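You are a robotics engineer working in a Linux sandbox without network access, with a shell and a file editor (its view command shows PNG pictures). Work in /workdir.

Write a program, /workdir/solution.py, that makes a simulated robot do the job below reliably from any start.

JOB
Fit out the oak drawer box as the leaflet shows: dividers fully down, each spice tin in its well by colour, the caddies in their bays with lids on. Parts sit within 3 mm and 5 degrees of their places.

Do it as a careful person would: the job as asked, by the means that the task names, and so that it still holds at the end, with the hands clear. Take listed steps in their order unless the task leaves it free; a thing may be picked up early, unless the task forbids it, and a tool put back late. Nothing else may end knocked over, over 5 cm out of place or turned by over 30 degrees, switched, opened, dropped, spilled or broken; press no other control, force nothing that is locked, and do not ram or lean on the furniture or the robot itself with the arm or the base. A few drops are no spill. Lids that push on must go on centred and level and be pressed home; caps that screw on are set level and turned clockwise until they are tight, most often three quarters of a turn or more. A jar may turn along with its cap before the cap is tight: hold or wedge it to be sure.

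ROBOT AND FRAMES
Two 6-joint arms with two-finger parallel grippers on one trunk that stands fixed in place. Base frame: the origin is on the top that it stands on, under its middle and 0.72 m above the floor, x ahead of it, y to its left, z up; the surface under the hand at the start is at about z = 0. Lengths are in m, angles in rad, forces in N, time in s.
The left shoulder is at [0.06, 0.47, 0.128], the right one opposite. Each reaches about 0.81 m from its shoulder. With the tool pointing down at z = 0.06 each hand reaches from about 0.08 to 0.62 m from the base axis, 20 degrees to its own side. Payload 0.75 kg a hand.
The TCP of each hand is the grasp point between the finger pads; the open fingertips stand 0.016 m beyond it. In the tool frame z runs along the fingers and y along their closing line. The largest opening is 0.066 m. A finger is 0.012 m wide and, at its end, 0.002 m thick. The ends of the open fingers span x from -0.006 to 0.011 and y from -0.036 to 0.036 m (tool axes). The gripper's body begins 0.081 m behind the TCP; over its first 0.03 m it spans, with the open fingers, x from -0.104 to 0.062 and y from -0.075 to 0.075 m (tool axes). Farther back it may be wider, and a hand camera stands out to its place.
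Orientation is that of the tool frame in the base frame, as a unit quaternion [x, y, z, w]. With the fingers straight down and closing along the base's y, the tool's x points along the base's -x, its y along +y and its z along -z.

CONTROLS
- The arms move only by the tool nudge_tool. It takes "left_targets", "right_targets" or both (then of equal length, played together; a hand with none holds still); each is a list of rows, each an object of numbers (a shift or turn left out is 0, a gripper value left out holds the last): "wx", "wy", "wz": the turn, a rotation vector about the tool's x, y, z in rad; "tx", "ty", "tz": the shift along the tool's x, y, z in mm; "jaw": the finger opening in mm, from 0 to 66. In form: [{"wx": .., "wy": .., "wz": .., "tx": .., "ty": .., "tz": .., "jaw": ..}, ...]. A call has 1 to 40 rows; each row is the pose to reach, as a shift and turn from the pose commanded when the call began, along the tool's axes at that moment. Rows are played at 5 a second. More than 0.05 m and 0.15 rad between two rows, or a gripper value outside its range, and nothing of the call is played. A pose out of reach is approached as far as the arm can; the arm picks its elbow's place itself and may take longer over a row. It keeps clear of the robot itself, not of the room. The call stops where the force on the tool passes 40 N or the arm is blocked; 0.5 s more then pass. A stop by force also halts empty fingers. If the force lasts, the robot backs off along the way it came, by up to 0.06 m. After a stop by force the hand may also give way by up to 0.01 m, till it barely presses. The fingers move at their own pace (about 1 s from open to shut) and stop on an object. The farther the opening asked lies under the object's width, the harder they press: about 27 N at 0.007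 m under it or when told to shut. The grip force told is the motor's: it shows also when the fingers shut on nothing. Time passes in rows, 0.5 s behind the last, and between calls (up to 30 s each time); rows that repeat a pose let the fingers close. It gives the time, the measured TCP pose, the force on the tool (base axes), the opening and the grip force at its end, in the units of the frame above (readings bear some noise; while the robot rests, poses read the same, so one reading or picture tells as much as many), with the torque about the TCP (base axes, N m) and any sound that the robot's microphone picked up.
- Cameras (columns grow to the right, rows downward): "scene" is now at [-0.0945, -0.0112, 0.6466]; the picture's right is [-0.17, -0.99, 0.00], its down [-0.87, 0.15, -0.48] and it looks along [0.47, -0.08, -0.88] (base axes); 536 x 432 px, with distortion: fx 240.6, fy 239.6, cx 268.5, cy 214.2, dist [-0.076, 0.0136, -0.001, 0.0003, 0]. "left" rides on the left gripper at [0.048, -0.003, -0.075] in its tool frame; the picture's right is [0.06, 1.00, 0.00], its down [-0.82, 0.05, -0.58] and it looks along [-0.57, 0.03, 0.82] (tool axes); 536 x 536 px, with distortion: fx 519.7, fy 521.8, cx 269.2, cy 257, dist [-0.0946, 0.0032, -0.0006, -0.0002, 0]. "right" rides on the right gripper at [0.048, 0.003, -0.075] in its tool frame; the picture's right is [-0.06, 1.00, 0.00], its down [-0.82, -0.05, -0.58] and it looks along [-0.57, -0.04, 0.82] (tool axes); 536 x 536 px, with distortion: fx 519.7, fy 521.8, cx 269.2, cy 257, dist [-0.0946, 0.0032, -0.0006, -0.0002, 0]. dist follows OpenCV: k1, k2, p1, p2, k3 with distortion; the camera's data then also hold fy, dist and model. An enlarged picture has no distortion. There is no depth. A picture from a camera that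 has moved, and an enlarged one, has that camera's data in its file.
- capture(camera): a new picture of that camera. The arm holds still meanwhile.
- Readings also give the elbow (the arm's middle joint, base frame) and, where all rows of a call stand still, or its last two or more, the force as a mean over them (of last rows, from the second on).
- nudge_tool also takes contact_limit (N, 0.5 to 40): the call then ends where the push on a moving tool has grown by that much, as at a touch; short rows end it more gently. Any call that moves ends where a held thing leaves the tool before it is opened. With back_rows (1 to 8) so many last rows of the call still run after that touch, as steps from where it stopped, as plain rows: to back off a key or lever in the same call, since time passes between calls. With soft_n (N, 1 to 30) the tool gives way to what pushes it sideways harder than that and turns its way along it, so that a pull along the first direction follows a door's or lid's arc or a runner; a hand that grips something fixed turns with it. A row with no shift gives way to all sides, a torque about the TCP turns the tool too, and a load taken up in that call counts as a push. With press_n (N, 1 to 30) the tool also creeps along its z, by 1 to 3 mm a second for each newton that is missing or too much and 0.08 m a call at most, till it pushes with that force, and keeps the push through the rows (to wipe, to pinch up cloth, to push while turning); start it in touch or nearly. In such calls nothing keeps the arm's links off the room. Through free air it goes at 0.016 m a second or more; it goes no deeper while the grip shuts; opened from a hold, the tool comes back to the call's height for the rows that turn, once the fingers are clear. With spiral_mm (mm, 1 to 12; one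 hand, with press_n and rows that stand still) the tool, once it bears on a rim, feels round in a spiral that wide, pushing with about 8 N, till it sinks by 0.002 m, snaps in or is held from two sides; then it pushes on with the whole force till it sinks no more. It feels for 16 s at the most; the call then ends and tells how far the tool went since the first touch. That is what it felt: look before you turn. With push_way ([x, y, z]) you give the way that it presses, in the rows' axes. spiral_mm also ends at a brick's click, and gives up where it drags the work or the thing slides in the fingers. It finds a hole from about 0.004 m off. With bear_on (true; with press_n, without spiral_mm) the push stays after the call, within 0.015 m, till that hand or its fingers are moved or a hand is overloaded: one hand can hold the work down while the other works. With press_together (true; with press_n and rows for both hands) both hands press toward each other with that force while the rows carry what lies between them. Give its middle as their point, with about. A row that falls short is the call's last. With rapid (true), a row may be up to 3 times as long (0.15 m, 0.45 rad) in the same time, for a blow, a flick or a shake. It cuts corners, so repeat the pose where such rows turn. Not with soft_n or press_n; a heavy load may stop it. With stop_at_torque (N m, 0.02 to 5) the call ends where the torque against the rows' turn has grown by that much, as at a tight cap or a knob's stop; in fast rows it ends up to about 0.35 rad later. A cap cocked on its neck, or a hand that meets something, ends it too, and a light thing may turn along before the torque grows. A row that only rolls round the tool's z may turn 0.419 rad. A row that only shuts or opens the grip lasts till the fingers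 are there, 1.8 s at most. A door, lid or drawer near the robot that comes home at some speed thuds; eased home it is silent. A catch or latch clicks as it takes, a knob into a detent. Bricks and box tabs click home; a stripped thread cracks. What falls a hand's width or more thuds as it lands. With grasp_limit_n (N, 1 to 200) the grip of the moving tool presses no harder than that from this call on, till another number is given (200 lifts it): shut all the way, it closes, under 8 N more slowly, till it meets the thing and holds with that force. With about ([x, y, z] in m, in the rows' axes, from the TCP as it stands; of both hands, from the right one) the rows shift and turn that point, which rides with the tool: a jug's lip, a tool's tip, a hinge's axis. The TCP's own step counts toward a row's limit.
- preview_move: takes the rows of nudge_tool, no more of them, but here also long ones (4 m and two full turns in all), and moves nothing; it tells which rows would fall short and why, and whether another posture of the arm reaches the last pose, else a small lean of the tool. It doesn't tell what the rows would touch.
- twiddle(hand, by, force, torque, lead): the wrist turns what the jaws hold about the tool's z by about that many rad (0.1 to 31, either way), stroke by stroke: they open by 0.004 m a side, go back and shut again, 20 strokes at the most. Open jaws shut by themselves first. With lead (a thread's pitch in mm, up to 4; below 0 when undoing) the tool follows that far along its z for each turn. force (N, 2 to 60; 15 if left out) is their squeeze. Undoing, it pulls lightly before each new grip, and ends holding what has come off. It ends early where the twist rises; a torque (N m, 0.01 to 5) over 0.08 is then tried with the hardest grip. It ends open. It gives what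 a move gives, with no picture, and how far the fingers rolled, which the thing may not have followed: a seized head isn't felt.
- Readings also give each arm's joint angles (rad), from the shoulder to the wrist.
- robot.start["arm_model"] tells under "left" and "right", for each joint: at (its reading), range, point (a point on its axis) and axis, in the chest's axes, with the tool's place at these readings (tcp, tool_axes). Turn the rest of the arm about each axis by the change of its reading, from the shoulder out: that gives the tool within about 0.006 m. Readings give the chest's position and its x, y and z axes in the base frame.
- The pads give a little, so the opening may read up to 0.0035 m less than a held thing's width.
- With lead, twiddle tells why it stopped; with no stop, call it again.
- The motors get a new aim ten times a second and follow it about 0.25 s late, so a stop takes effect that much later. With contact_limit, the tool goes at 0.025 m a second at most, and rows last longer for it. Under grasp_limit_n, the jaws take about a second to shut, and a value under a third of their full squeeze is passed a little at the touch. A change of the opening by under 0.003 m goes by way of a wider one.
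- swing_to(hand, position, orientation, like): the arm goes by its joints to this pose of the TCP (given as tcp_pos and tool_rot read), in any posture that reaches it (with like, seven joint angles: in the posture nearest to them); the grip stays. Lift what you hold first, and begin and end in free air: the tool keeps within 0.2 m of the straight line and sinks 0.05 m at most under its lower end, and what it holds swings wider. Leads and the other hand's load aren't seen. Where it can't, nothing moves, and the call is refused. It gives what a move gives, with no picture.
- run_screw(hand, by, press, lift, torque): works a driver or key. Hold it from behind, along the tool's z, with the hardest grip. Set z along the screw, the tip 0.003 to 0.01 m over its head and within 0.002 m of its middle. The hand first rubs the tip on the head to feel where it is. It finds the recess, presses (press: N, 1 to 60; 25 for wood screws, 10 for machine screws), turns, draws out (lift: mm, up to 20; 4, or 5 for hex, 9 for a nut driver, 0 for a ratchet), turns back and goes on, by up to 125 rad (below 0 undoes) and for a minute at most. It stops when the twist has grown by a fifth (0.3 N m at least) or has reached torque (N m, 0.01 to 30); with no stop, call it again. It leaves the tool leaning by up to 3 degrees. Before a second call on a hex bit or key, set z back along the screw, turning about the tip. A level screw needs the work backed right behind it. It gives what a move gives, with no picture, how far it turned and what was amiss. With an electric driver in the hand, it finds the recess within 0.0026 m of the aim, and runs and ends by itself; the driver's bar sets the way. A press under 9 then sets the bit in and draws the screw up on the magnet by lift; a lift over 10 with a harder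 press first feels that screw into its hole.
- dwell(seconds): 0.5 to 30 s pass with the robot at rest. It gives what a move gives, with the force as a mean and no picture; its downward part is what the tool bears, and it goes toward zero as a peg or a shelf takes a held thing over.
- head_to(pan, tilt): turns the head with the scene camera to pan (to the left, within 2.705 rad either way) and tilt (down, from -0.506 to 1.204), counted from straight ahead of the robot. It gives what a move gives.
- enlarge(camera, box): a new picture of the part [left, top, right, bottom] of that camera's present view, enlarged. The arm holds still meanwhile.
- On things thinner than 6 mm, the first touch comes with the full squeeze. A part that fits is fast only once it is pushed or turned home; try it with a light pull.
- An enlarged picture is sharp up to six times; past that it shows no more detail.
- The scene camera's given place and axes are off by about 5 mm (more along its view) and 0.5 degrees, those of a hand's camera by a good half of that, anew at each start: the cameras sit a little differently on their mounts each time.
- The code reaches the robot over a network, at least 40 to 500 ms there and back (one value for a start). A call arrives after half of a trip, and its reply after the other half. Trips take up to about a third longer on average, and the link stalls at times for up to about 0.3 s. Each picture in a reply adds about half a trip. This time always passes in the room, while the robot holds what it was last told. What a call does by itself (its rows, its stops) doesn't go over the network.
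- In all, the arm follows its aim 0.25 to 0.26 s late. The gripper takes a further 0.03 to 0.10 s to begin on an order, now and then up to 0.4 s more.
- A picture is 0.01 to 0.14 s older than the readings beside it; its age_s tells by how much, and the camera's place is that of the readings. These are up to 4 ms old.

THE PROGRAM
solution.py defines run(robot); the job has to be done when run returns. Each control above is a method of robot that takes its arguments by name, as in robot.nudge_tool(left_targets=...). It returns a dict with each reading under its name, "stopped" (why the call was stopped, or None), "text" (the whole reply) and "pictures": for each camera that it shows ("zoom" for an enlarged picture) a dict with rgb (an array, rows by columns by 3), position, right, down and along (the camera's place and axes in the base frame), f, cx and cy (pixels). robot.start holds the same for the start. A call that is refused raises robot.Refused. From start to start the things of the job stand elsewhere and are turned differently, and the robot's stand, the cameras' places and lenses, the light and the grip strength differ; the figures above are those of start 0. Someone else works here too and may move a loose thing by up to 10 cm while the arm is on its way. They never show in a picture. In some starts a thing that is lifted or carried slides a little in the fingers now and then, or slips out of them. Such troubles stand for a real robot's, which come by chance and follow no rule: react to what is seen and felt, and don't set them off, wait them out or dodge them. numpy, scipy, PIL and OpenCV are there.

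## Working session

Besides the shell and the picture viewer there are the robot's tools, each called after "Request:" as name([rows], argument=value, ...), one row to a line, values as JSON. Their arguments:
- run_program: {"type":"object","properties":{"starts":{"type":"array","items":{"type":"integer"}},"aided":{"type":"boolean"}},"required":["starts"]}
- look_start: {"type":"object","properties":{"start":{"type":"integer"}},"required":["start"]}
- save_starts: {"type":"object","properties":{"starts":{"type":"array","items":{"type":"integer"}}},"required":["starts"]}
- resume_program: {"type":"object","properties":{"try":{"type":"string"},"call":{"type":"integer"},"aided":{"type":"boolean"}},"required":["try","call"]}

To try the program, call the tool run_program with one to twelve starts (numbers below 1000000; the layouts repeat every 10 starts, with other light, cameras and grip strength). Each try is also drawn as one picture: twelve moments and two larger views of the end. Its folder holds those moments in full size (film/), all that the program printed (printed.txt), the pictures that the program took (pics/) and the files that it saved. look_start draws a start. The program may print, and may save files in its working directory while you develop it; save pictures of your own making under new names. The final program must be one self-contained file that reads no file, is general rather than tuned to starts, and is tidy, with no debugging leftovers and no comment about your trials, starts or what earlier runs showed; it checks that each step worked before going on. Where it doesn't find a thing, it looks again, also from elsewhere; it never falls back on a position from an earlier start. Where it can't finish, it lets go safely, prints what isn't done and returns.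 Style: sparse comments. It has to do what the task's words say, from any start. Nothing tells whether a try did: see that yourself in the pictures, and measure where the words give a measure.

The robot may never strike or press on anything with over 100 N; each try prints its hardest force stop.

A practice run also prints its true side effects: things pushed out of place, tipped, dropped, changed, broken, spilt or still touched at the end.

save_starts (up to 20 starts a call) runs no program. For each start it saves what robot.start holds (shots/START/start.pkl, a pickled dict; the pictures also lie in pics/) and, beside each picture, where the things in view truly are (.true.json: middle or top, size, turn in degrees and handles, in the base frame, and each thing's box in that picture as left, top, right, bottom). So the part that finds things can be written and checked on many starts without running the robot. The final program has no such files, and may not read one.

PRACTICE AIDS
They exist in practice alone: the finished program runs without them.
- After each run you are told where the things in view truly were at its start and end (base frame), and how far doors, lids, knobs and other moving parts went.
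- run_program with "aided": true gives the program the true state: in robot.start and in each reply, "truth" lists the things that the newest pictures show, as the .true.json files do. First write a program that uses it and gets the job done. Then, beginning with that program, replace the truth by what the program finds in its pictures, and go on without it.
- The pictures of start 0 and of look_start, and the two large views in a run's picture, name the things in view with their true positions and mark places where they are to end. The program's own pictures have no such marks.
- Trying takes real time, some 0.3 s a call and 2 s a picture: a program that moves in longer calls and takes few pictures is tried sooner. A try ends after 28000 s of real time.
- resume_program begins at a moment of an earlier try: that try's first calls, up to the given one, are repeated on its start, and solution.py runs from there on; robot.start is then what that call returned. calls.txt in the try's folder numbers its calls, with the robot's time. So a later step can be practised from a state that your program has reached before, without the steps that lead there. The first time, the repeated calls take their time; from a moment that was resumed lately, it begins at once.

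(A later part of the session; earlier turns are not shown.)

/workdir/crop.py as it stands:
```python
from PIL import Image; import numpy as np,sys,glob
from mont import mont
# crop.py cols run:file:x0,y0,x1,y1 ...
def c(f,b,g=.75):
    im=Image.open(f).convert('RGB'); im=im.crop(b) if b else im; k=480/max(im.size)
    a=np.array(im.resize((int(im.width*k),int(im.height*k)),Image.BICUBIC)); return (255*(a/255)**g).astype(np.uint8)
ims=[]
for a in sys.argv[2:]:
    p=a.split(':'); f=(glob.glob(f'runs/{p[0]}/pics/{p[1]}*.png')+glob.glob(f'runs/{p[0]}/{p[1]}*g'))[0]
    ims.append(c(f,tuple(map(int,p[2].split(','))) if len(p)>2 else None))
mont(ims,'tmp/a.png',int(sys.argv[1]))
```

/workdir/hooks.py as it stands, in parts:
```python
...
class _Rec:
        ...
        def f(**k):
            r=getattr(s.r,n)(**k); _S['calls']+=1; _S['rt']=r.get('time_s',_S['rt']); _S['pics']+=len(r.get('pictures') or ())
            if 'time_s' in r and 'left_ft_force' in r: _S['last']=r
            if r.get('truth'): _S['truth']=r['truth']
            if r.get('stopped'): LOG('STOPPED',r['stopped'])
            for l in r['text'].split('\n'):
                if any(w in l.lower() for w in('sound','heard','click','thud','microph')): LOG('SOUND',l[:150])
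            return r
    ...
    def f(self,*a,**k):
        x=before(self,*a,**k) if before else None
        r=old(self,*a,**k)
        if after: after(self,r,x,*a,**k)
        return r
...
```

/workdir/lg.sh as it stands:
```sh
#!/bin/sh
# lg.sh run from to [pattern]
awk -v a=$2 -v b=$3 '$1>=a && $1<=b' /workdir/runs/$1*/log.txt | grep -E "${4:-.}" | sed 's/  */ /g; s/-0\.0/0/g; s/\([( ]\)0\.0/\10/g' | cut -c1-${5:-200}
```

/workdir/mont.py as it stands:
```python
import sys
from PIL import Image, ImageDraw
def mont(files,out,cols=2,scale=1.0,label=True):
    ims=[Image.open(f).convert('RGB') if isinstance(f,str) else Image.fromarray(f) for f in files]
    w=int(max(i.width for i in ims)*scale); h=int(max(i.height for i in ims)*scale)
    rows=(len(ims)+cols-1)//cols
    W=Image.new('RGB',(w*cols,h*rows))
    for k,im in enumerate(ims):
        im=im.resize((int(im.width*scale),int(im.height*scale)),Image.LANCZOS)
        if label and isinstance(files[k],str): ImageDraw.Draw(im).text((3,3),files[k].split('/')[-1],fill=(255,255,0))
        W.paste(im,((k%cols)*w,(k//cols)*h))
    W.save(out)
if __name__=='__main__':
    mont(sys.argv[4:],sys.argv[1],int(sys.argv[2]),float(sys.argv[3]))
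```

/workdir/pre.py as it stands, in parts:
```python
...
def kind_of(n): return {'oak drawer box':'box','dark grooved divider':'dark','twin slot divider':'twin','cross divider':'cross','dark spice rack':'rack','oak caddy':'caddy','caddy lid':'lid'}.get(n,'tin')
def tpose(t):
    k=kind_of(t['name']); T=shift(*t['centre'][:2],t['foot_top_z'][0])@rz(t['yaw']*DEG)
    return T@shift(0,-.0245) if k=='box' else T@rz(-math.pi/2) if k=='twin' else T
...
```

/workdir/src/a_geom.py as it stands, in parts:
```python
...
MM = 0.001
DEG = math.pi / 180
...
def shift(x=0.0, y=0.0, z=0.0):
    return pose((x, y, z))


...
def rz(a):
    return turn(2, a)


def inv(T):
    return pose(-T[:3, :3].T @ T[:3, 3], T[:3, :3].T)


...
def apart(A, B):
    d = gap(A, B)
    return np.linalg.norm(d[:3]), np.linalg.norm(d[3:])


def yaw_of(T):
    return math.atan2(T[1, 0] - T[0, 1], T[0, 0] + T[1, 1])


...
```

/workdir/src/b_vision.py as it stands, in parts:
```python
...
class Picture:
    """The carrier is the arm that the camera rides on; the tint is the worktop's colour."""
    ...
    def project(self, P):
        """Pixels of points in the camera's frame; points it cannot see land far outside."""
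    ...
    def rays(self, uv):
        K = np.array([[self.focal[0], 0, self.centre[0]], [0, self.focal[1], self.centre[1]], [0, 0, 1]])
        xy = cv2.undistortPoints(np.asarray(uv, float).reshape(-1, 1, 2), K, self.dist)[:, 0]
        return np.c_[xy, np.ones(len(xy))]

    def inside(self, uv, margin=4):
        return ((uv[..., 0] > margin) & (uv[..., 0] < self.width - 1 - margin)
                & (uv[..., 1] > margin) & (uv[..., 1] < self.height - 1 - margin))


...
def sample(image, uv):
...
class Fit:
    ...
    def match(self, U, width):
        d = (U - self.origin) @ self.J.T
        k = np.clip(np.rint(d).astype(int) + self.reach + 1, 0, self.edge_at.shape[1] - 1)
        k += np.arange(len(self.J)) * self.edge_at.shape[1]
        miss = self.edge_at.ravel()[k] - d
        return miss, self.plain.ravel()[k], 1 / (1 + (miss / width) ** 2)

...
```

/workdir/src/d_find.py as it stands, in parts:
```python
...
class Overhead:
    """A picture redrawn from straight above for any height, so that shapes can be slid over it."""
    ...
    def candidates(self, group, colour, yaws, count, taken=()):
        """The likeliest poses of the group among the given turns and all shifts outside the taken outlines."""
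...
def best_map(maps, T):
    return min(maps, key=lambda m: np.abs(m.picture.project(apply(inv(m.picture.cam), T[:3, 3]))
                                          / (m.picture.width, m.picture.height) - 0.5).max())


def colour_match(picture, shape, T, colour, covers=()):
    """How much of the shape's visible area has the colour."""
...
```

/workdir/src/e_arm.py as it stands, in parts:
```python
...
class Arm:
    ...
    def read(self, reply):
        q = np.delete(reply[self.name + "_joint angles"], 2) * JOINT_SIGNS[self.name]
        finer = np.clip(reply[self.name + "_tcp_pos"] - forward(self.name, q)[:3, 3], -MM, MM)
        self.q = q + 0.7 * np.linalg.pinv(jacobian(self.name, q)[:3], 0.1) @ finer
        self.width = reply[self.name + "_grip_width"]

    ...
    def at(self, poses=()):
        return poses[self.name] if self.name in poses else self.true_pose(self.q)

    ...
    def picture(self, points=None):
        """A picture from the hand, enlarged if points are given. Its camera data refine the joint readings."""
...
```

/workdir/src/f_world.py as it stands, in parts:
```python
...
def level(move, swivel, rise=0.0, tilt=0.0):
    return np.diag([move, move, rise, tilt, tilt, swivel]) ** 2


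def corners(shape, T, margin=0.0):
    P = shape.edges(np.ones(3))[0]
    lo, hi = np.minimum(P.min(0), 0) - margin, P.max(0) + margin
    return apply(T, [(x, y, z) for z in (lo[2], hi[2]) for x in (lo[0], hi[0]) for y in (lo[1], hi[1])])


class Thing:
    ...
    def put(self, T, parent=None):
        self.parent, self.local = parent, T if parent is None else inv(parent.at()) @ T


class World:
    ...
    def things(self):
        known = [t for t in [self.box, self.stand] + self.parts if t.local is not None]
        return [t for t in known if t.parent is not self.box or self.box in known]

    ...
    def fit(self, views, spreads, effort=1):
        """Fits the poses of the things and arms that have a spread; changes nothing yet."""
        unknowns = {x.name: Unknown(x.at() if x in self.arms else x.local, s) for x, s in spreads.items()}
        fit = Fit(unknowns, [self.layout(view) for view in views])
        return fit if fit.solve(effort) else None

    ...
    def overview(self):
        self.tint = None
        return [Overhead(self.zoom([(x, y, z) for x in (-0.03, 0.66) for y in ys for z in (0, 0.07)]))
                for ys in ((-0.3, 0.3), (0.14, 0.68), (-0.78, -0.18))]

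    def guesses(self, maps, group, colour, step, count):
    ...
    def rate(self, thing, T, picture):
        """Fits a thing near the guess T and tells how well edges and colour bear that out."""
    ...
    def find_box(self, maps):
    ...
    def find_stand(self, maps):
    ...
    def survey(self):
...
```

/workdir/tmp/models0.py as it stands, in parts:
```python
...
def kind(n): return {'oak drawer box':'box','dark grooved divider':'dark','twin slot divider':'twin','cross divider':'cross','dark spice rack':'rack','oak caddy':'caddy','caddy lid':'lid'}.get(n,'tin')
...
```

Request:
run_program(starts=[30,34], aided=true)

```text
start 30: the program ran to its end; ended at 3714 s after 2466 calls; force stops 1, the hardest at 45 N; side effects: none; picture: runs/016_start30/film.png
truly, at the start (base frame, m): oak drawer box middle [0.354, -0.122, 0.039], turned -89.0 degrees; dark grooved divider middle [0.355, 0.095, 0.026], turned -90.0 degrees; twin slot divider middle [0.355, 0.135, 0.026], turned 0.0 degrees; cross divider middle [0.355, 0.215, 0.026], turned -90.0 degrees; cross divider middle [0.355, 0.175, 0.026], turned -90.0 degrees; dark spice rack middle [0.357, -0.325, 0.011], turned -93.0 degrees; red paprika tin middle [0.45, -0.404, 0.03], turned 2.0 degrees; yellow turmeric tin middle [0.333, -0.6, 0.03], turned -66.0 degrees; green oregano tin middle [0.296, -0.406, 0.03], turned -74.0 degrees; white salt tin middle [0.341, -0.494, 0.03], turned -102.0 degrees; black pepper tin middle [0.17, -0.37, 0.03], turned 48.0 degrees; oak caddy middle [0.242, 0.369, 0.027], turned -13.0 degrees; caddy lid middle [0.444, -0.494, 0.013], turned -30.0 degrees; oak caddy middle [0.566, 0.234, 0.027], turned 29.0 degrees; caddy lid middle [0.464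, -0.672, 0.013], turned -179.0 degrees; oak caddy middle [0.537, 0.418, 0.027], turned 115.0 degrees
truly, at the end (base frame, m): oak drawer box middle [0.351, -0.125, 0.039], turned -88.0 degrees; dark grooved divider middle [0.328, -0.192, 0.03], turned -88.0 degrees; twin slot divider middle [0.348, -0.091, 0.03], turned -88.0 degrees; cross divider middle [0.326, -0.126, 0.03], turned -88.0 degrees; cross divider middle [0.323, -0.06, 0.03], turned -88.0 degrees; dark spice rack middle [0.052, -0.179, 0.011], turned -90.0 degrees; red paprika tin middle [0.45, -0.404, 0.03], turned 2.0 degrees; yellow turmeric tin middle [0.333, -0.6, 0.03], turned -66.0 degrees; green oregano tin middle [0.296, -0.406, 0.03], turned -74.0 degrees; white salt tin middle [0.341, -0.494, 0.03], turned -102.0 degrees; black pepper tin middle [0.17, -0.37, 0.03], turned 48.0 degrees; oak caddy middle [0.395, -0.024, 0.037], turned -88.0 degrees; caddy lid middle [0.395, -0.024, 0.071], turned 92.0 degrees; oak caddy middle [0.4, -0.156, 0.037], turned -88.0 degrees; caddy lid middle [0.464, -0.672, 0.013], turned -179.0 degrees; oak caddy middle [0.537, 0.418, 0.027], turned 115.0 degrees
rack: lost sight of it or of the box
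rack: lost sight of it or of the box
rack: lost sight of it or of the box
rack: lost sight of it or of the box
rack: lost sight of it or of the box
rack: lost sight of it or of the box
rack: lost sight of it or of the box
rack: lost sight of it or of the box
rack: lost sight of it or of the box
rack: lost sight of it or of the box
rack: lost sight of it or of the box
rack: lost sight of it or of the box
rack: lost sight of it or of the box
solution.py:348: RuntimeWarning: divide by zero encountered in divide
  plain = np.where(peak, (mid - floor) / (mid - floor + 0.05), 0)
rack: stopped in row 6 (right hand): the force on the tool passed its limit at 45 N (the readings are from after the stop)
rack: lost sight of it or of the box
rack: lost sight of it or of the box
rack: lost sight of it or of the box
rack: lost sight of it or of the box
rack: the grip missed
rack: lost sight of it or of the box
rack: lost sight of it or of the box
rack: lost sight of it or of the box
rack: lost sight of it or of the box
rack: lost sight of it or of the box
rack: lost sight of it or of the box
Not done: rack, black tin, white tin, green tin, yellow tin, red tin, caddy 1, lid 3
real 3984 robot 3714 pics 1598 calls 2466

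start 34: the program ran to its end; ended at 795 s after 627 calls; force stops 0; side effects: none; picture: runs/016_start34/film.png
truly, at the start (base frame, m): oak drawer box middle [0.314, -0.133, 0.039], turned -1.0 degrees; dark grooved divider middle [0.355, 0.095, 0.026], turned -90.0 degrees; twin slot divider middle [0.355, 0.135, 0.026], turned 0.0 degrees; cross divider middle [0.355, 0.215, 0.026], turned -90.0 degrees; cross divider middle [0.355, 0.175, 0.026], turned -90.0 degrees; dark spice rack middle [0.355, -0.335, 0.011], turned -90.0 degrees; red paprika tin middle [0.394, -0.416, 0.03], turned -173.0 degrees; yellow turmeric tin middle [0.117, -0.355, 0.03], turned -90.0 degrees; green oregano tin middle [0.228, -0.444, 0.03], turned 81.0 degrees; white salt tin middle [0.302, -0.556, 0.03], turned 68.0 degrees; black pepper tin middle [0.187, -0.376, 0.03], turned -43.0 degrees; oak caddy middle [0.56, 0.291, 0.027], turned -136.0 degrees; caddy lid middle [0.448, -0.486, 0.013], turned -86.0 degrees; oak caddy middle [0.406, 0.321, 0.027], turned 55.0 degrees; caddy lid middle [0.438, -0.621, 0.013], turned -91.0 degrees; oak caddy middle [0.203, 0.381, 0.027], turned 146.0 degrees
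truly, at the end (base frame, m): oak drawer box middle [0.314, -0.133, 0.039], turned -1.0 degrees; dark grooved divider middle [0.38, -0.16, 0.03], turned -1.0 degrees; twin slot divider middle [0.28, -0.134, 0.03], turned -1.0 degrees; cross divider middle [0.314, -0.159, 0.03], turned -1.0 degrees; cross divider middle [0.247, -0.157, 0.03], turned -1.0 degrees; dark spice rack middle [0.414, -0.161, 0.021], turned 179.0 degrees; red paprika tin middle [0.394, -0.416, 0.03], turned -173.0 degrees; yellow turmeric tin middle [0.117, -0.355, 0.03], turned -90.0 degrees; green oregano tin middle [0.415, -0.161, 0.04], turned 140.0 degrees; white salt tin middle [0.416, -0.115, 0.04], turned 126.0 degrees; black pepper tin middle [0.417, -0.069, 0.04], turned -30.0 degrees; oak caddy middle [0.283, -0.086, 0.037], turned 178.0 degrees; caddy lid middle [0.448, -0.486, 0.013], turned -86.0 degrees; oak caddy middle [0.215, -0.083, 0.037], turned 179.0 degrees; caddy lid middle [0.438, -0.621, 0.013], turned -91.0 degrees; oak caddy middle [0.123, 0.058, 0.027], turned 150.0 degrees
3: row 1 steps farther than a row can; nothing moved
caddy 3: row 1 steps farther than a row can; nothing moved
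caddy 3: row 1 steps farther than a row can; nothing moved
caddy 3: row 1 steps farther than a row can; nothing moved
caddy 3: row 1 steps farther than a row can; nothing moved
lid 1: row 1 steps farther than a row can; nothing moved
lid 1: row 1 steps farther than a row can; nothing moved
lid 1: row 1 steps farther than a row can; nothing moved
lid 1: row 1 steps farther than a row can; nothing moved
lid 1: row 1 steps farther than a row can; nothing moved
lid 1: row 1 steps farther than a row can; nothing moved
lid 1: row 1 steps farther than a row can; nothing moved
lid 1: row 1 steps farther than a row can; nothing moved
lid 1: row 1 steps farther than a row can; nothing moved
lid 1: row 1 steps farther than a row can; nothing moved
lid 1: row 1 steps farther than a row can; nothing moved
lid 1: row 1 steps farther than a row can; nothing moved
lid 2: row 1 steps farther than a row can; nothing moved
lid 2: row 1 steps farther than a row can; nothing moved
lid 2: row 1 steps farther than a row can; nothing moved
lid 2: row 1 steps farther than a row can; nothing moved
lid 2: row 1 steps farther than a row can; nothing moved
lid 2: row 1 steps farther than a row can; nothing moved
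lid 2: row 1 steps farther than a row can; nothing moved
lid 2: row 1 steps farther than a row can; nothing moved
lid 2: row 1 steps farther than a row can; nothing moved
lid 2: row 1 steps farther than a row can; nothing moved
lid 2: row 1 steps farther than a row can; nothing moved
lid 2: row 1 steps farther than a row can; nothing moved
lid 3: row 1 steps farther than a row can; nothing moved
lid 3: row 1 steps farther than a row can; nothing moved
lid 3: row 1 steps farther than a row can; nothing moved
lid 3: row 1 steps farther than a row can; nothing moved
lid 3: row 1 steps farther than a row can; nothing moved
lid 3: row 1 steps farther than a row can; nothing moved
lid 3: row 1 steps farther than a row can; nothing moved
lid 3: row 1 steps farther than a row can; nothing moved
lid 3: row 1 steps farther than a row can; nothing moved
lid 3: row 1 steps farther than a row can; nothing moved
lid 3: row 1 steps farther than a row can; nothing moved
lid 3: row 1 steps farther than a row can; nothing moved
right arm: row 1 steps farther than a row can; nothing moved
Not done: yellow tin, red tin, caddy 3, lid 1, lid 2, lid 3
real 695 robot 739 pics 165 calls 412
```

```bash
cd /workdir; cat > sm.sh <<'EOF'
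#!/bin/sh
# summary of a run
./lg.sh $1 ${2:-0} ${3:-9999} 'PLAN|STAGE|TROUBLE|PRESS|False|SEARCH|SOUND|UNEXPL' 150 | awk '/PLAN/{printf "\n%s %s %s %s %s: ",$1,$3,$4,$5,($0~/STOP/?"STOP":"")} /STAGE/{printf "%s%s ",$3,($5=="ok"?"+":"X")} /TROUBLE/{s=$0; sub(/^[^(]*\(/,"",s); printf "[%s %s] ",$1,substr(s,2,28)} /PRESS/{printf "PRESS "} /CHECK.*False/{printf "NOTDONE "} /SEARCH/{printf "search:%s ",$NF} /SOUND/{printf "SOUND "} /UNEXPL/{printf "UNEXPL "}' | awk '/X|\[|PRESS|NOTDONE|search|SOUND|UNEXPL/' | cut -c1-${4:-260}
EOF
chmod +x sm.sh; ./sm.sh 016_start30 0 420; ./sm.sh 016_start34 0 400 | head; ./lg.sh 016_start30 0 400 'PLAN' 150
```

```text
307 rack R(0,0,6|-0) cost : 54+ 40+ search:q0.40 [332 lost sight of it or of the b] UNEXPL 
387 rack R(0,-0,7|1) cost : 54+ 40+ search:q0.42 [405 lost sight of it or of the b] UNEXPL 
168 cross divider 2 : 54X 54X 54+ 19.5+ 0+ 
243 black tin R(0,0,46|-10) : [246 it is not where it was') ['(] UNEXPL 
325 yellow tin R(0,0,38|-20) : [332 the fingers met something') ] [332 row 1 steps farther than a r] [332 row 1 steps farther than a r] [332 row 1 steps farther than a r] [332 row 1 steps farther than a r] [332 row 1 steps farther than a r] [332 row 1 steps fa
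332 red tin R(0,0,46|-10) : [332 row 1 steps farther than a r] [332 row 1 steps farther than a r] [332 row 1 steps farther than a r] [332 row 1 steps farther than a r] [332 row 1 steps farther than a r] [332 row 1 steps farther than a r] [332 row 1 steps farth
 139 PLAN dark divider L(0,-100,15|20) (360 -50 105)160 R(0,0,15|10) cost 4.5 2.4s real 155 robot 169
 186 PLAN twin divider L(0,-56,15|-10) cost 2.0 0.4s real 234 robot 277
 221 PLAN cross divider 1 L(0,-12,15|-20) cost 2.5 0.7s real 291 robot 343
 257 PLAN cross divider 2 L(0,-28,15|30) (360 -50 105)160 R(0,46,15|10) cost 4.1 2.9s real 343 robot 408
 307 PLAN rack R(0,0,6|-0) cost 0.9 0.1s real 436 robot 523
 387 PLAN rack R(0,-0,7|1) cost 0.7 0s real 554 robot 630
```

```bash
cd /workdir && ./lg.sh 016_start30 0 139 'SURVEY|REFR' 700; ./lg.sh 016_start30 0 60 'fit' 130 | tail -22;  ./lg.sh 016_start30 307 340 . 250; echo; ./lg.sh 016_start34 325 332 . 220 | head -14
```

```text
 28 SURVEY box(337 -124 2) sta(365 153 0) dar(365 93 6) twi(365 133 6) cro(365 173 6) cro(365 213 6) rac(365 -327 -1) bla(176 -370 -0) whi(347 -495 0) gre(303 -407 -0) yel(338 -600 -0) red(456 -406 -0) cad(251 367 -0) cad(576 232 -0) lid(231 -534 -0) lid(451 -496 -0) lid(471 -675 -0) fix (1.0 2.7 1.1)(0.2 -0.1 0) UNEXPLAINED dark grooved divider(355 95 26)(6 46)10 twin slot divider(355 135 26)(6 46)10 cross divider(355 215 26)(6 46)10 cross divider(355 175 26)(6 46)10 dark spice rack(357 -325 11)(0 22)9 red paprika tin(450 -404 30)(0 60)6 green oregano tin(296 -406 30)(0 60)7 white salt tin(341 -494 30)(0 60)7 oak caddy(242 369 27)(0 54)10 caddy lid(444 -494 13)(0 26)8 oak caddy(566 234 27)(
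 23 fit 15 caddy(2.7 4.0 0)(0 0 1.1)[127:46 q32] 0s
 24 fit 16 caddy(1.5 -2.6 0)(0 0 3.6)[120:33 q22] 0s
 25 fit 17 caddy(1.7 2.7 0.2)(0 0 -5.4)[153:40 q21] 0s
 26 fit 18 caddy(0.3 -0.7 0)(0 0 -6.9)[173:32 q17] 0s
 27 fit 19 caddy(0.1 -1.5 0)(0 0 -5.1)[169:33 q17] 0s
 28 fit 20 caddy(0.1 3.8 0.1)(0 0 -6.5)[154:40 q20] 0s
 37 fit 21 left(9.0 1.1 0.2)(0.7 1.8 1.6) 0.2s
 37 fit 22 left(-0.6 0.5 -0.7)(-0.2 -0.3 0) 0.1s
 37 fit 23 left(0.2 0.7 -0.5)(0 0 -0.1) 0.1s
 48 fit 24 right(8.2 -2.1 1.5)(1.0 0.8 0.6) 0.2s
 48 fit 25 right(-0.6 0.1 -1.7)(0.2 -0.5 0) 0.1s
 48 fit 26 right(2.5 0.2 0.3)(-0.3 -0.1 -0.1) 0.1s
 52 fit 27 caddy(1.8 -0.1 0)(0 0 -0.8)[109:41 q19] 0s
 52 fit 28 caddy(0.9 1.1 0)(0 0 -0.1)[81:42 q26] 0s
 52 fit 29 caddy(1.1 -0.3 0)(0 0 -0.3)[94:32 q25] 0s
 52 fit 30 caddy(-1.3 -3.2 0.1)(0 0 1.1)[54:48 q22] 0s
 52 fit 31 caddy(0.1 -0.6 0)(0 0 -6.1)[60:43 q24] 0s
 56 fit 32 caddy(-0.7 -0.6 0)(0 0 4.5)[141:57 q39] 0s
 57 fit 33 caddy(4.0 4.7 0.1)(0 0 2.1)[126:53 q36] 0s
 58 fit 34 caddy(-0.3 0.2 0.1)(0 0 0)[175:43 q21] 0s
 59 fit 35 caddy(-0.9 0.7 -0.1)(0 0 -4.8)[108:69 q37] 0s
 60 fit 36 caddy(2.4 -3.0 0)(0 0 -8.0)[169:38 q20] 0s
 307 fit 128 cross(0.4 0 0)(0 -0.2 -0.2)[78:76 83:58 116:91 q56] box(0.1 0)(0)[550:93 469:97 467:92 q68] left(-0.1 -0.1 0.1)(0 0 0) right(0.1 0 0.7)(0 -0.2 0) 0.3s
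 307 CHECK cross divider 2 True off(0 0.7 0)(0 0 0) est-true(0.4 1.2 0)
 307 PLAN rack R(0,0,6|-0) cost 0.9 0.1s real 436 robot 523
 309 r MOVE 15 err (1.2 1.0 1.1)(0 -0.2 0.2) q (2 2 -6 -2 2 -0) F (2 1 1) w65.9
 310 fit 129 right(0.3 0.2 0.1)(0.1 0 0) rack(-0.2 -0.1 0.1)(0 0 0.2)[380:88 q53] green(0 0 0)(0 0 0)[0:0 q0] red t(0 0 0)(0 0 0)[0:0 q0] white(0 0 0)(0 0 0)[0:0 q0] 0.1s
 311 r move 5 err (1.4 -0.6 -0.3)(0 -0.1 0) q (-3 2 -2 -2 -3 -1) F (0 -0 -1) w65.9
 312 r move 4 err (0.1 0.2 0.5)(0 -0.1 -0.2) q (1 -1 -0 -2 0 6) F (0 1 0) w65.9
 313 r grip 40.0 -> 49.6 32N
 315 r MOVE 16 err (-0.6 -0.8 0.7)(0 0 -0.1) q (0 -4 3 -1 1 3) F (1 -0 -1) w49.6
 318 fit 130 right(0.9 -0.3 0.4)(-0.2 0.3 0) left(0.1 -0.2 -0.1)(0 0 0) rack(0.2 0 0)(-0.1 -0.4 -0.1)[341:93 143:92 225:92 q64] box(0 -0.3)(0)[8:75 238:87 383:94 q67] 0.4s
 318 MEAS off(-2.0 2.2 75.1)(1.9 0.2 0) est-true(0.2 0 0.1)
 319 r move 3 err (1.4 0.6 0.3)(0.1 -0.1 0) q (-1 3 -5 -0 0 -1) F (1 2 1) w49.6
 320 r move 1 err (-0.5 0.2 -1.0)(-0.1 0.2 0) q (0 3 0 1 0 1) F (0 1 -1) w49.6
 321 r move 12 err (1.4 -0.8 -0.8)(-0.2 -0.3 0.1) q (-1 2 0 -8 -3 1) F (2 0 -2) w49.6
 321 STAGE 54 0,0 ok off(-2.1 -0.9 46.2)(0.8 -0.2 0.1) 
 322 r move 3 err (-0.8 2.1 0.6)(0.2 -0.2 0.1) q (5 -1 -1 0 -3 4) F (-1 2 -3) w49.6
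 323 r move 1 err (-1.0 2.1 -0.1)(0.2 -0.1 0.1) q (5 0 0 1 -4 2) F (-0 2 -4) w49.6
 324 r move 1 err (-0.8 2.0 0.3)(0.2 -0.1 0.1) q (5 0 -1 2 -2 2) F (-1 3 -4) w49.6
 325 r move 5 err (0.2 2.1 1.5)(0.4 -0.4 0.1) q (4 -4 -1 0 -5 2) F (0 2 -2) w49.6
 328 fit 131 right(-0.1 -0.2 0.2)(0 0.1 -0.1) left(-0.1 -0.1 -0.3)(0 0 0) rack(-0.1 0 0.2)(0 -0.1 0)[272:88 136:93 179:88 q58] box(0 0)(0)[65:100 233:95 400:94 q70] 0.6s
 328 MEAS off(1.1 -0.4 35.3)(0.4 0.4 0) est-true(0.3 -0.2 -0.7)
 328 STAGE 40 0,0 ok off(1.1 -0.4 35.3)(0.4 0.4 0) 
 329 r move 9 err (-0.4 0.1 2.2)(0.1 0 0) q (-0 -6 -1 2 5 -1) F (-1 1 8) w49.6
 332 fit 132 right(0 -0.3 0.7)(0 0 0) left(0 -0.1 0)(0 0 0) rack(-0.5 0 0.4)(-0.1 -0.8 0.2)[183:67 66:80 56:93 q45] box(0 0.1)(0)[46:100 285:97 448:96 q70] 0.8s
 332 fit 133 right(0 -0.3 0.7)(0 0 0) left(0 0 0)(0 0 0) rack(-0.6 0 0.4)(-0.2 -1.0 0.2)[180:68 66:83 55:91 q44] box(0 0.1)(0)[46:100 287:97 448:96 q70] 1.3s
 332 SEARCH rack 63 q0.40
 332 fit 134 rack(0.4 0.1 -1.5)(-0.1 -0.3 0)[152:58 57:51 q42] 0s
 332 fit 135 right(-0.1 -0.4 0.8)(-0.1 0 0) left(0 -0.1 0.1)(0 0 0) rack(-0.5 0.9 -0.8)(-0.3 -1.2 -0.1)[157:66 60:53 62:48 q41] box(0 0.1)(0)[46:100 286:97 448:96 q70] 1.0s
 332 TROUBLE rack Trouble('lost sight of it or of the box') ['(241 470 269)', '(337 -220 33)']
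 333 r move 28 err (0.7 -0.1 -1.0)(-0.1 0.4 0.1) q (6 6 -1 -5 -0 4) F (1 0 -2) w49.6
 337 fit 136 box(-0.1 0.2)(0)[634:93 q69] 0.1s
 338 fit 137 caddy(0.8 0.4 0.1)(0 0 -1.1)[174:45 q21] 0s
 339 fit 138 caddy(-3.1 -0.4 -0.2)(0 0 -2.0)[181:49 q25] 0s
 340 fit 139 caddy(-1.1 1.7 0)(0 0 -5.7)[148:57 q38] 0s

 325 fit 62 green(0.9 -0.4 -0.9)(-0.2 -0.2 0)[38:100 39:100 50:94 q77] box(-0.3 0.1)(0)[296:97 357:97 357:96 q66] left(-0.2 -0.2 0)(0 0.1 0) right(-0.4 -0.2 0.2)(-0.1 0 0) 0.6s
 325 CHECK green tin True off(0.9 -0.1 0)(0 0 -0.1) est-true(-0.3 0.8 0)
 325 PLAN yellow tin R(0,0,38|-20) cost 1.5 2.0s real 485 robot 577
 327 r MOVE 27 err (-0.6 0.6 0.7)(0.2 -0.1 0.1) q (3 -5 0 2 -0 0) F (-2 -1 -0) w66.0
 328 fit 63 right(0.5 -0.2 -0.1)(-0.1 -0.1 0) yello(-0.3 0.1 0)(0 0 0)[100:76 q63] lid 3(0 0 0)(0 0 0)[0:0 q0] red t(0 0 0)(0 0 0)[0:0 q0] lid 2(0 0 0)(0 0 0)[0:0 q0] 0s
 329 r move 3 err (9.9 2.2 15.8)(0.1 0 0) q (-30 -3 -59 -11 64 -16) F (4 3 -1) w62.0
 330 r move 1 err (6.9 1.2 14.9)(0 0.2 0) q (-25 -8 -50 -7 63 -12) F (3 2 -2) w61.9
 331 r move 1 err (6.6 1.3 15.9)(0 0.2 0) q (-23 -11 -52 -7 69 -9) F (1 1 -2) w62.0
 332 r move 4 err (6.6 1.3 45.9)(0 0.2 0) q (-23 -93 -113 -15 209 19) F (1 1 -0) w62.0
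 332 TROUBLE yellow tin Trouble('the fingers met something') ['(238 472 270)', '(125 -351 100)']
 332 TROUBLE yellow tin Trouble('row 1 steps farther than a row can; nothing moved') ['(238 472 270)', '(125 -351 100)']
 332 TROUBLE yellow tin Trouble('row 1 steps farther than a row can; nothing moved') ['(238 472 270)', '(125 -351 100)']
 332 TROUBLE yellow tin Trouble('row 1 steps farther than a row can; nothing moved') ['(238 472 270)', '(125 -351 100)']
 332 TROUBLE yellow tin Trouble('row 1 steps farther than a row can; nothing moved') ['(238 472 270)', '(125 -351 100)']
```

```bash
cd /workdir && sed -n 327,334p runs/016_start34/calls.txt | cut -c1-700; ls runs/016_start30/pics | head -8; rm -f tmp/a.png; python crop.py 3 016_start30:004 016_start34:f063 016_start34:film/11
```

```text
327 587.5 s swing_to
328 587.6 s capture
329 588.7 s nudge_tool
330 590.1 s nudge_tool
331 591.4 s nudge_tool
332 592.2 s nudge_tool
333 602.7 s nudge_tool
334 603.5 s swing_to
000_left.json
000_left.png
000_right.json
000_right.png
000_scene.json
000_scene.png
005_scene.json
005_scene.pngTraceback (most recent call last):
  File "/workdir/crop.py", line 9, in <module>
    p=a.split(':'); f=(glob.glob(f'runs/{p[0]}/pics/{p[1]}*.png')+glob.glob(f'runs/{p[0]}/{p[1]}*g'))[0]
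                      ~~~~~~~~~~~~~~~~~~~~~~~~~~~~~~~~~~~~~~~~~~~~~~~~~~~~~~~~~~~~~~~~~~~~~~~~~~~~~~~^^^
IndexError: list index out of range
```

View /workdir/tmp/a.png

```text
The path /workdir/tmp/a.png does not exist. Please provide a valid path.
```

```bash
cd /workdir && ls runs/016_start30/pics | grep png | head -70 | tr '\n' ' '; rm -f tmp/a.png; python crop.py 3 016_start30:007 016_start34:f063 016_start34:film/11 016_start30:f027 016_start30:f032 016_start30:f015
```

```text
000_left.png 000_right.png 000_scene.png 005_scene.png 006_zoom.png 007_zoom.png 008_zoom.png 009_zoom.png 010_zoom.png 011_zoom.png 013_zoom.png 014_zoom.png 015_zoom.png 016_zoom.png 017_zoom.png 018_zoom.png 019_zoom.png 021_zoom.png 022_zoom.png 023_zoom.png 024_zoom.png 025_zoom.png 026_zoom.png 027_zoom.png 028_zoom.png 029_zoom.png 030_zoom.png 032_zoom.png 036_left.png 040_left.png 043_left.png 051_right.png 055_right.png 059_right.png 065_left.png 066_zoom.png 067_zoom.png 068_zoom.png 069_zoom.png 070_zoom.png 071_zoom.png 072_zoom.png 074_zoom.png 078_right.png 079_zoom.png 080_zoom.png 081_zoom.png 082_zoom.png 083_zoom.png 084_zoom.png 085_zoom.png 087_zoom.png 091_left.png 092_zoom.png 093_zoom.png 094_zoom.png 095_zoom.png 096_zoom.png 097_zoom.png 098_zoom.png 099_zoom.png 1000_zoom.png 1001_zoom.png 1002_zoom.png 1003_zoom.png 1004_zoom.png 1005_zoom.png 1006_zoom.png 1007_zoom.png 1011_right.png 
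```

View /workdir/tmp/a.png

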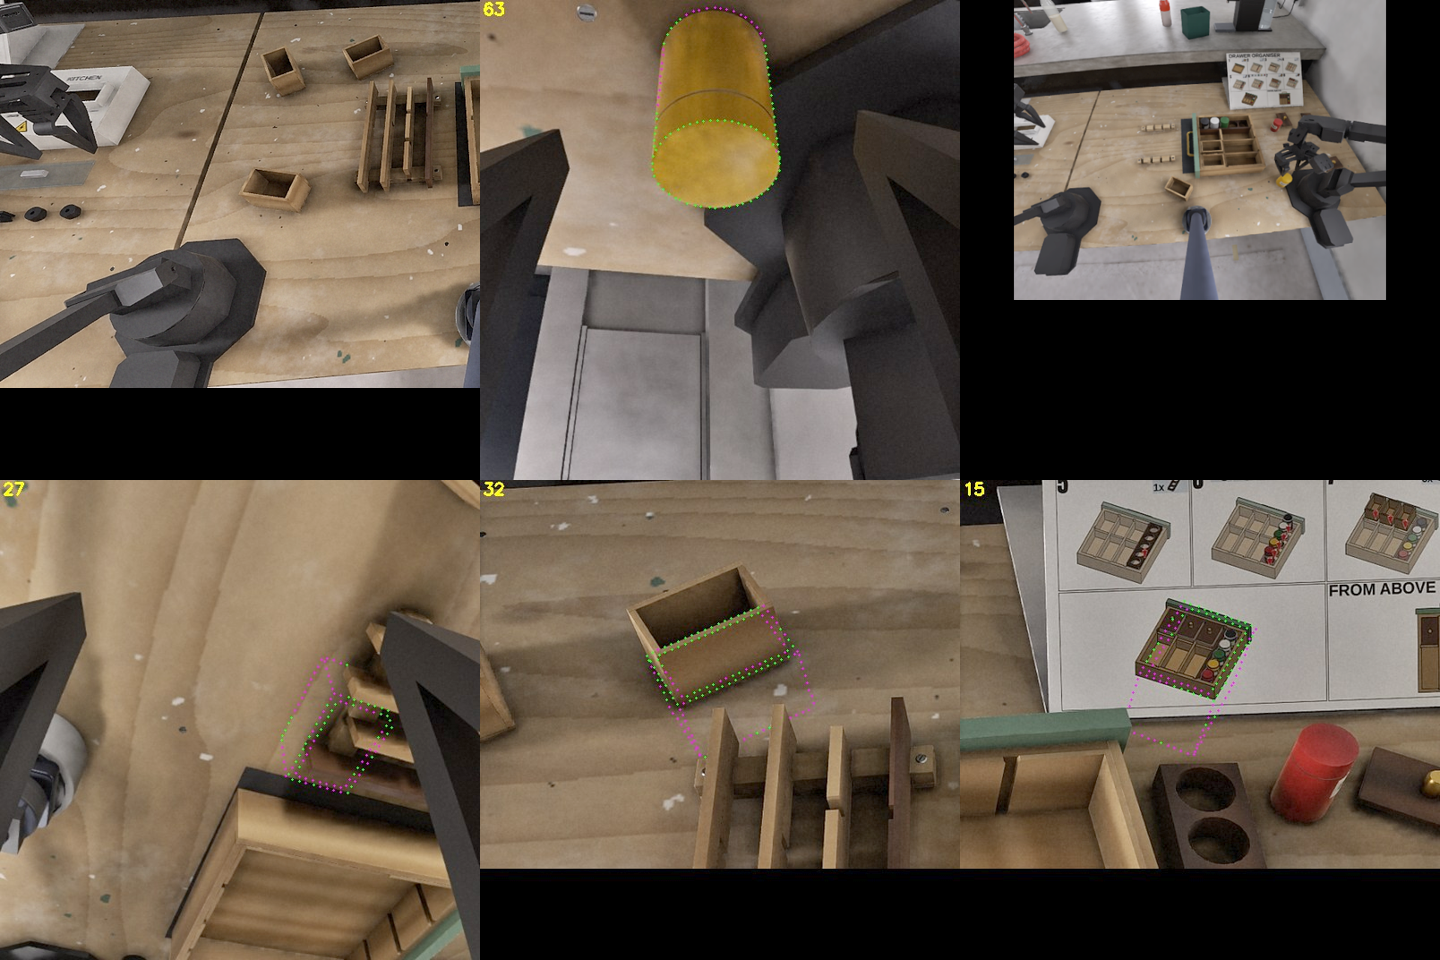

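```bash
cd /workdir && cat >> pre.py <<'EOF'
from PIL import Image
def loadpic(f):
    d=json.load(open(f[:-4]+'.json')); d['rgb']=np.array(Image.open(f).convert('RGB')); return d
class SceneRobot(FakeRobot):
    """serves scene zooms by re-projecting the first pictures of a run"""
    def __init__(s,run,upto=12):
        fs=sorted(glob.glob(f'/workdir/runs/{run}/pics/0[0-3]*.png')); s.scene=loadpic([f for f in fs if 'scene' in f][1])
        stop=min([i for i,f in enumerate(fs) if i>2 and ('left' in f or 'right' in f)]+[99])
        s.z=[d for d in map(loadpic,[f for f in fs[:stop] if 'zoom' in f]) if np.allclose(d['position'],s.scene['position'],atol=.002)]
    def head_to(s,**k): pass
    def capture(s,camera): return dict(pictures=dict(scene=s.scene))
    def enlarge(s,camera,box):
        W=Picture(s.scene); k=536/(box[2]-box[0]); c=W.rays([((box[0]+box[2])/2,(box[1]+box[3])/2)])[0]
        d=dict(s.scene); d.pop('dist',0); d.pop('fy',0); d['f']=f=W.focal[0]*k; d['cx']=268-c[0]*f; d['cy']=216-c[1]*f
        u,v=np.meshgrid(np.arange(536)+.5,np.arange(432)+.5); R=np.dstack([(u-d['cx'])/f,(v-d['cy'])/f,1+0*u]); im=np.zeros((432,536,3),np.uint8)
        for z in [s.scene]+sorted(s.z,key=lambda z:-abs(math.log(z['f']/f))):
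            P=Picture(z); uv=P.project(R@(P.cam[:3,:3].T@W.cam[:3,:3]).T); m=P.inside(uv,0)
            if z is s.scene or m.mean()>.6: im[m]=sample(P.rgb,uv)[m]
        d['rgb']=im; return dict(pictures=dict(zoom=d))
EOF
cat > tmp/t20.py <<'EOF'
exec(open('/workdir/pre.py').read())
w=World(SceneRobot('016_start30')); w.survey(); print([t.name for t in w.parts if t.local is None])
maps=w.overview(); c=w.caddies[0]; 
for t in w.caddies: t.local=None
for m in maps[:2]:
    for sc,T in m.candidates([(c.shape,np.eye(4))],'oak',np.arange(0,180,7.5)*DEG,8,[corners(t.shape, t.at(), 0.008)[:4, :2] for t in w.things()]): print('%.2f'%sc,T[:2,3]*1e3,'%.0f'%(yaw_of(T)/DEG),'%.2f'%w.rate(c,T,m.picture)[0],end=' | ')
    print()
T=shift(.546,.416)@rz(115*DEG); print(w.rate(c,T,maps[1].picture)[0]); print(colour_match(maps[1].picture,c.shape,T,'oak'))
EOF
python tmp/t20.py
```

```text
['caddy 1']
0.53 [574.76 230.48] 30 0.53 | 0.49 [ 558.76 -349.52] 52 0.30 | 0.45 [532.76 210.48] 23 0.33 | 0.44 [254.76  66.48] 90 0.30 | 0.41 [242.76  80.48] 0 0.29 | 0.40 [242.76 128.48] 0 0.24 | 0.39 [254.76 144.48] 98 0.23 | 0.39 [418.76  62.48] 82 0.22 | 
0.49 [258.4   62.59] 98 0.23 | 0.48 [252.4  368.59] 165 0.51 | 0.47 [574.4  228.59] 30 0.55 | 0.45 [524.4  404.59] 120 0.16 | 0.43 [522.4  218.59] 38 0.30 | 0.41 [348.4   62.59] 98 0.25 | 0.40 [256.4  142.59] 98 0.19 | 0.40 [322.4   62.59] 98 0.19 | 
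0.48935488618738027
0.619247084342688
```

```bash
cd /workdir && ls runs/007_start20/pics | grep png | head -12 | tr '\n' ' '; ls runs/008_start0/pics | grep png | head -8 | tr '\n' ' '; ls runs/005_start16/pics | grep png | head -12 | tr '\n' ' '; ls shots/0 shots/0/pics; python - <<'EOF'
import json,glob
for s in (0,):
    for f in glob.glob(f'/workdir/shots/{s}/pics/*true.json'):
        d=json.load(open(f)); print(f,type(d),len(d), str(d)[:400])
EOF
```

```text
000_left.png 000_right.png 000_scene.png 004_scene.png 005_zoom.png 006_zoom.png 007_zoom.png 008_zoom.png 000_left.png 000_right.png 000_scene.png 005_scene.png 006_zoom.png 007_zoom.png 008_zoom.png 009_zoom.png 000_left.png 000_right.png 000_scene.png 004_scene.png 005_zoom.png 006_zoom.png 007_zoom.png 008_zoom.png 009_zoom.png 010_zoom.png 011_zoom.png 012_zoom.png shots/0:
pics
start.pkl

shots/0/pics:
000_left.json
000_left.png
000_left.true.json
000_right.json
000_right.png
000_right.true.json
000_scene.json
000_scene.png
000_scene.true.json
/workdir/shots/0/pics/000_scene.true.json <class 'dict'> 2 {'time_s': 0.0, 'things': [{'name': 'oak drawer box', 'centre': [0.354, -0.122, 0.039], 'size': [0.296, 0.31, 0.074], 'yaw': -89.0, 'tilt': 0, 'foot_top_z': [0.002, 0.076], 'handles': [[0.501, -0.12, 0.042]], 'box': [228, 136, 342, 235]}, {'name': 'dark grooved divider', 'centre': [0.355, 0.095, 0.026], 'size': [0.008, 0.243, 0.04], 'yaw': -90.0, 'tilt': 0, 'foot_top_z': [0.006, 0.046], 'box': [20
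/workdir/shots/0/pics/000_right.true.json <class 'dict'> 2 {'time_s': 0.0, 'things': [{'name': 'oak drawer box', 'centre': [0.354, -0.122, 0.039], 'size': [0.296, 0.31, 0.074], 'yaw': -89.0, 'tilt': 0, 'foot_top_z': [0.002, 0.076], 'handles': [[0.501, -0.12, 0.042]], 'box': [326, -32, 557, 238]}, {'name': 'dark grooved divider', 'centre': [0.355, 0.095, 0.026], 'size': [0.008, 0.243, 0.04], 'yaw': -90.0, 'tilt': 0, 'foot_top_z': [0.006, 0.046]}, {'name': 
/workdir/shots/0/pics/000_left.true.json <class 'dict'> 2 {'time_s': 0.0, 'things': [{'name': 'oak drawer box', 'centre': [0.354, -0.122, 0.039], 'size': [0.296, 0.31, 0.074], 'yaw': -89.0, 'tilt': 0, 'foot_top_z': [0.002, 0.076], 'handles': [[0.501, -0.12, 0.042]], 'box': [-18, -32, 212, 279]}, {'name': 'dark grooved divider', 'centre': [0.355, 0.095, 0.026], 'size': [0.008, 0.243, 0.04], 'yaw': -90.0, 'tilt': 0, 'foot_top_z': [0.006, 0.046], 'box': [30
```

```bash
cd /workdir && cat >> pre.py <<'EOF'
def layout_truth(s):
    out=[]
    for f in glob.glob(f'/workdir/shots/{s%10}/pics/*true.json')+glob.glob(f'/workdir/shots/{s%10+10}/pics/*true.json'):
        for t in json.load(open(f))['things']:
            if all(np.linalg.norm(np.subtract(t['centre'],o['centre']))>.005 for o in out): out.append(t)
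    return out
def survey_runs():
    d={}
    for r in sorted(glob.glob('/workdir/runs/*')):
        r=r.split('/')[-1]
        if int(r[:3])>=7 and not 10<=int(r[:3])<=15: d[int(r.split('start')[1])]=r
    return d
EOF
cat > tmp/t21.py <<'EOF'
exec(open('/workdir/pre.py').read())
R=survey_runs(); S=sorted(R); S=S[int(sys.argv[1])::2] if len(sys.argv)==2 else list(map(int,sys.argv[2:]))
for s in S:
    t0=time.time(); w=World(SceneRobot(R[s])); log=[]
    old=w.rate
    def rate(thing,T,p):
        r=old(thing,T,p); log.append((thing.kind,thing.colour,r[0],r[1],p.focal[0]>800)); return r
    w.rate=rate
    try: w.survey()
    except Trouble as e: print(s,e); continue
    tr=layout_truth(s); B=[t for t in tr if 'box' in t['name']][0]; off=w.box.at()@inv(tpose(B))
    def true(k,c,T): return any(kind_of(t['name'])==k and (k!='tin' or c in t['name']) and apart(off@tpose(t),T)[0]<.012 for t in tr)
    o=[]
    for k in('tin','rack','lid','caddy'):
        a=[x[2] for x in log if x[0]==k and x[4] and true(k,x[1],x[3])]; b=[x[2] for x in log if x[0]==k and not true(k,x[1],x[3]) and not any(t.kind==k and t.colour==x[1] and apart(t.at(),x[3])[0]<.012 for t in w.things())]
        o.append('%s %.2f/%.2f'%(k,min(a+[9]),max(b+[0])))
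    print(s,'%.0fs'%(time.time()-t0),' '.join(o),'missing',[t.name for t in w.parts if t.local is None],'odd',[(t.name,(t.at()[:2,3]*1e3).round()) for t in w.parts if t.local is not None and not true(t.kind,t.colour,t.at())])
EOF
cat > p2.sh <<'EOF'
#!/bin/sh
cd /workdir; (python $1 0 > tmp/o1.txt 2>&1 & python $1 1 > tmp/o2.txt 2>&1; wait); cat tmp/o1.txt tmp/o2.txt | sort -n -s
EOF
chmod +x p2.sh; ./p2.sh tmp/t21.py | cut -c1-200
```

```text
0 10s tin 0.58/0.31 rack 0.68/0.50 lid 0.61/0.49 caddy 0.54/0.35 missing [] odd [('lid 2', array([ 230., -530.]))]
2 9s tin 0.53/0.32 rack 0.67/0.49 lid 0.62/0.46 caddy 0.47/0.35 missing [] odd [('lid 1', array([ 217., -500.]))]
4 9s tin 0.60/0.31 rack 0.72/0.49 lid 0.61/0.47 caddy 0.53/0.41 missing [] odd [('lid 3', array([ 170., -623.]))]
5 9s tin 0.61/0.34 rack 0.72/0.46 lid 0.65/0.49 caddy 0.56/0.34 missing [] odd [('lid 3', array([ 277., -667.]))]
20 8s tin 0.34/0.35 rack 0.55/0.50 lid 0.53/0.50 caddy 0.27/0.33 missing ['black tin', 'green tin', 'caddy 1'] odd [('lid 3', array([ 223., -530.]))]
21 9s tin 0.31/0.39 rack 0.50/0.48 lid 0.23/0.45 caddy 0.34/0.32 missing ['black tin', 'white tin', 'yellow tin', 'red tin', 'caddy 1', 'caddy 2', 'lid 1', 'lid 2'] odd []
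22 8s tin 0.40/0.32 rack 0.64/0.52 lid 0.51/0.47 caddy 0.41/0.36 missing ['black tin', 'green tin', 'caddy 1'] odd [('lid 2', array([ 207., -494.]))]
23 9s tin 0.29/0.42 rack 0.57/0.51 lid 0.42/0.47 caddy 0.00/0.37 missing ['black tin', 'white tin', 'green tin', 'caddy 1', 'caddy 2', 'caddy 3'] odd [('lid 3', array([ 276., -502.]))]
24 7s tin 0.32/0.41 rack 0.53/0.45 lid 0.58/0.48 caddy 0.33/0.46 missing ['black tin', 'green tin', 'caddy 1', 'caddy 2'] odd [('lid 3', array([ 187., -614.]))]
25 7s tin 0.43/0.39 rack 0.57/0.53 lid 0.56/0.43 caddy 0.00/0.36 missing ['caddy 1', 'caddy 2'] odd [('lid 1', array([ 289., -666.]))]
26 7s tin 0.35/0.36 rack 0.54/0.29 lid 0.54/0.53 caddy 0.39/0.40 missing ['black tin', 'green tin', 'caddy 1'] odd [('lid 3', array([ 172., -677.]))]
27 7s tin 0.33/0.39 rack 0.49/0.43 lid 0.51/0.51 caddy 0.36/0.47 missing ['black tin', 'green tin', 'caddy 1', 'caddy 2'] odd []
28 9s tin 0.28/0.41 rack 0.48/0.47 lid 0.49/0.47 caddy 0.17/0.32 missing ['black tin', 'white tin', 'green tin', 'yellow tin', 'red tin', 'caddy 1', 'caddy 2', 'caddy 3'] odd [('lid 3', array([ 230., 
29 8s tin 0.30/0.47 rack 0.52/0.49 lid 0.46/0.46 caddy 0.00/0.32 missing ['black tin', 'white tin', 'green tin', 'yellow tin', 'caddy 1', 'caddy 2'] odd [('lid 3', array([ 183., -562.]))]
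30 12s tin 0.54/0.33 rack 0.62/0.24 lid 0.59/0.48 caddy 0.61/0.38 missing ['caddy 1'] odd [('lid 2', array([ 231., -534.]))]
34 9s tin 0.60/0.39 rack 0.73/0.48 lid 0.65/0.50 caddy 0.55/0.42 missing [] odd [('lid 3', array([ 178., -614.]))]
```

```bash
cd /workdir && cat > tmp/t22.py <<'EOF'
exec(open('/workdir/pre.py').read())
R=survey_runs(); S=sorted(R); S=S[int(sys.argv[1])::2]; out=[]
for s in S:
    w=World(SceneRobot(R[s])); w.head=Picture(w.robot.scene); w.head_fix=np.eye(4)
    maps=[Overhead(Picture(z)) for z in w.robot.z[:3]]; w.tint=maps[0].picture.tint
    for m in maps: m.picture.tint=w.tint
    w.find_box(maps); w.find_stand(maps)
    tr=layout_truth(s); B=[t for t in tr if 'box' in t['name']][0]; off=w.box.at()@inv(tpose(B))
    o=[]
    for th in w.tins+[w.rack,w.lids[0],w.caddies[0]]:
        mine=[off@tpose(t) for t in tr if kind_of(t['name'])==th.kind and (th.kind!='tin' or th.colour in t['name'])]
        ref=[]
        for T in mine:
            th.put(shift(*T[:2,3])@rz(yaw_of(T))); f=w.fit([best_map(maps,T).picture],{th:level(6*MM,.03,.5*MM)},3); ref.append(f.poses[th.name]); th.local=None
        step={"tin":180,"rack":4}.get(th.kind,7.5); ranks=[99]*len(ref)
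        G=w.guesses(maps,[(th.shape,np.eye(4))],th.colour,step,8 if th.kind=='tin' else 25)
        for i,(T,p) in enumerate(G+[(T,best_map(maps,T).picture) for T in ref]):
            th.put(T); f=w.fit([p],{th:level(3*MM,.07,.5*MM)}); th.local=None
            if not f: continue
            T=f.poses[th.name]; d=[apart(T,r)[0] for r in ref]; ok=min(d+[9])<.005
            if ok and i<len(G): ranks[np.argmin(d)]=min(i,ranks[np.argmin(d)])
            m=f.names==th.name; miss,plain,close=[x[0][m] for x in f.match(f.u[None],1.)]
            out.append(dict(s=s,kind=th.kind,colour=th.colour,ok=ok,T=T,miss=miss,plain=plain,tags=f.tags[m],uv=f.uv[m],tone=colour_match(p,th.shape,T,th.colour),d=min(d+[9])))
        o.append(th.kind[0]+','.join(map(str,ranks)))
    print(s,' '.join(o))
pickle.dump(out,open(f'tmp/cands{sys.argv[1]}.pkl','wb'))
EOF
./p2.sh tmp/t22.py; cat > tmp/t23.py <<'EOF'
import pickle,numpy as np
D=sum([pickle.load(open(f'tmp/cands{i}.pkl','rb')) for i in (0,1)],[])
def ms(d):
    c=1/(1+d['miss']**2); a=(abs(d['miss'])<1.6)&(d['plain']>.1); t=min(1,d['tone']/.35)
    return dict(q=t*(d['plain']*c).mean(),share=t*a.mean(),sat3=t*(np.minimum(d['plain']/.3,1)*c).mean(),sat5=t*(np.minimum(d['plain']/.5,1)*c).mean(),g=t*(np.minimum(d['plain']/.3,1)*np.exp(-d['miss']**2/2)).mean())
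for k in('tin','rack','lid','caddy'):
    for m in ms(D[0]):
        a=np.sort([ms(d)[m] for d in D if d['kind']==k and d['ok']]); b=np.sort([ms(d)[m] for d in D if d['kind']==k and not d['ok'] and not (k=='lid' and d['T'][1,3]<-.45 and d['d']>.05 and ms(d)['q']>.5)])[::-1]
        print(k,m,a[[0,2,5,len(a)//2]].round(2),b[[0,2,5,15]].round(2))
EOF
python tmp/t23.py 2>/dev/null
```

```text
0 t0 t0 t0 t0 t0 r0 l2,1 c1,0,99
Traceback (most recent call last):
  File "/workdir/tmp/t22.py", line 7, in <module>
    w.find_box(maps); w.find_stand(maps)
    ~~~~~~~~~~^^^^^^
  File "/workdir/src/f_world.py", line 162, in find_box
    raise Trouble("the drawer box was not found")
Trouble: the drawer box was not found
Traceback (most recent call last):
  File "/workdir/tmp/t22.py", line 14, in <module>
    th.put(shift(*T[:2,3])@rz(yaw_of(T))); f=w.fit([best_map(maps,T).picture],{th:level(6*MM,.03,.5*MM)},3); ref.append(f.poses[th.name]); th.local=None
                                                                                                                        ^^^^^^^
AttributeError: 'NoneType' object has no attribute 'poses'
2 t0 t0 t0 t0 t0 r0 l2,0 c1,2,0
4 t0 t0 t0 t0 t0 r0 l16,0 c2,0,1
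```

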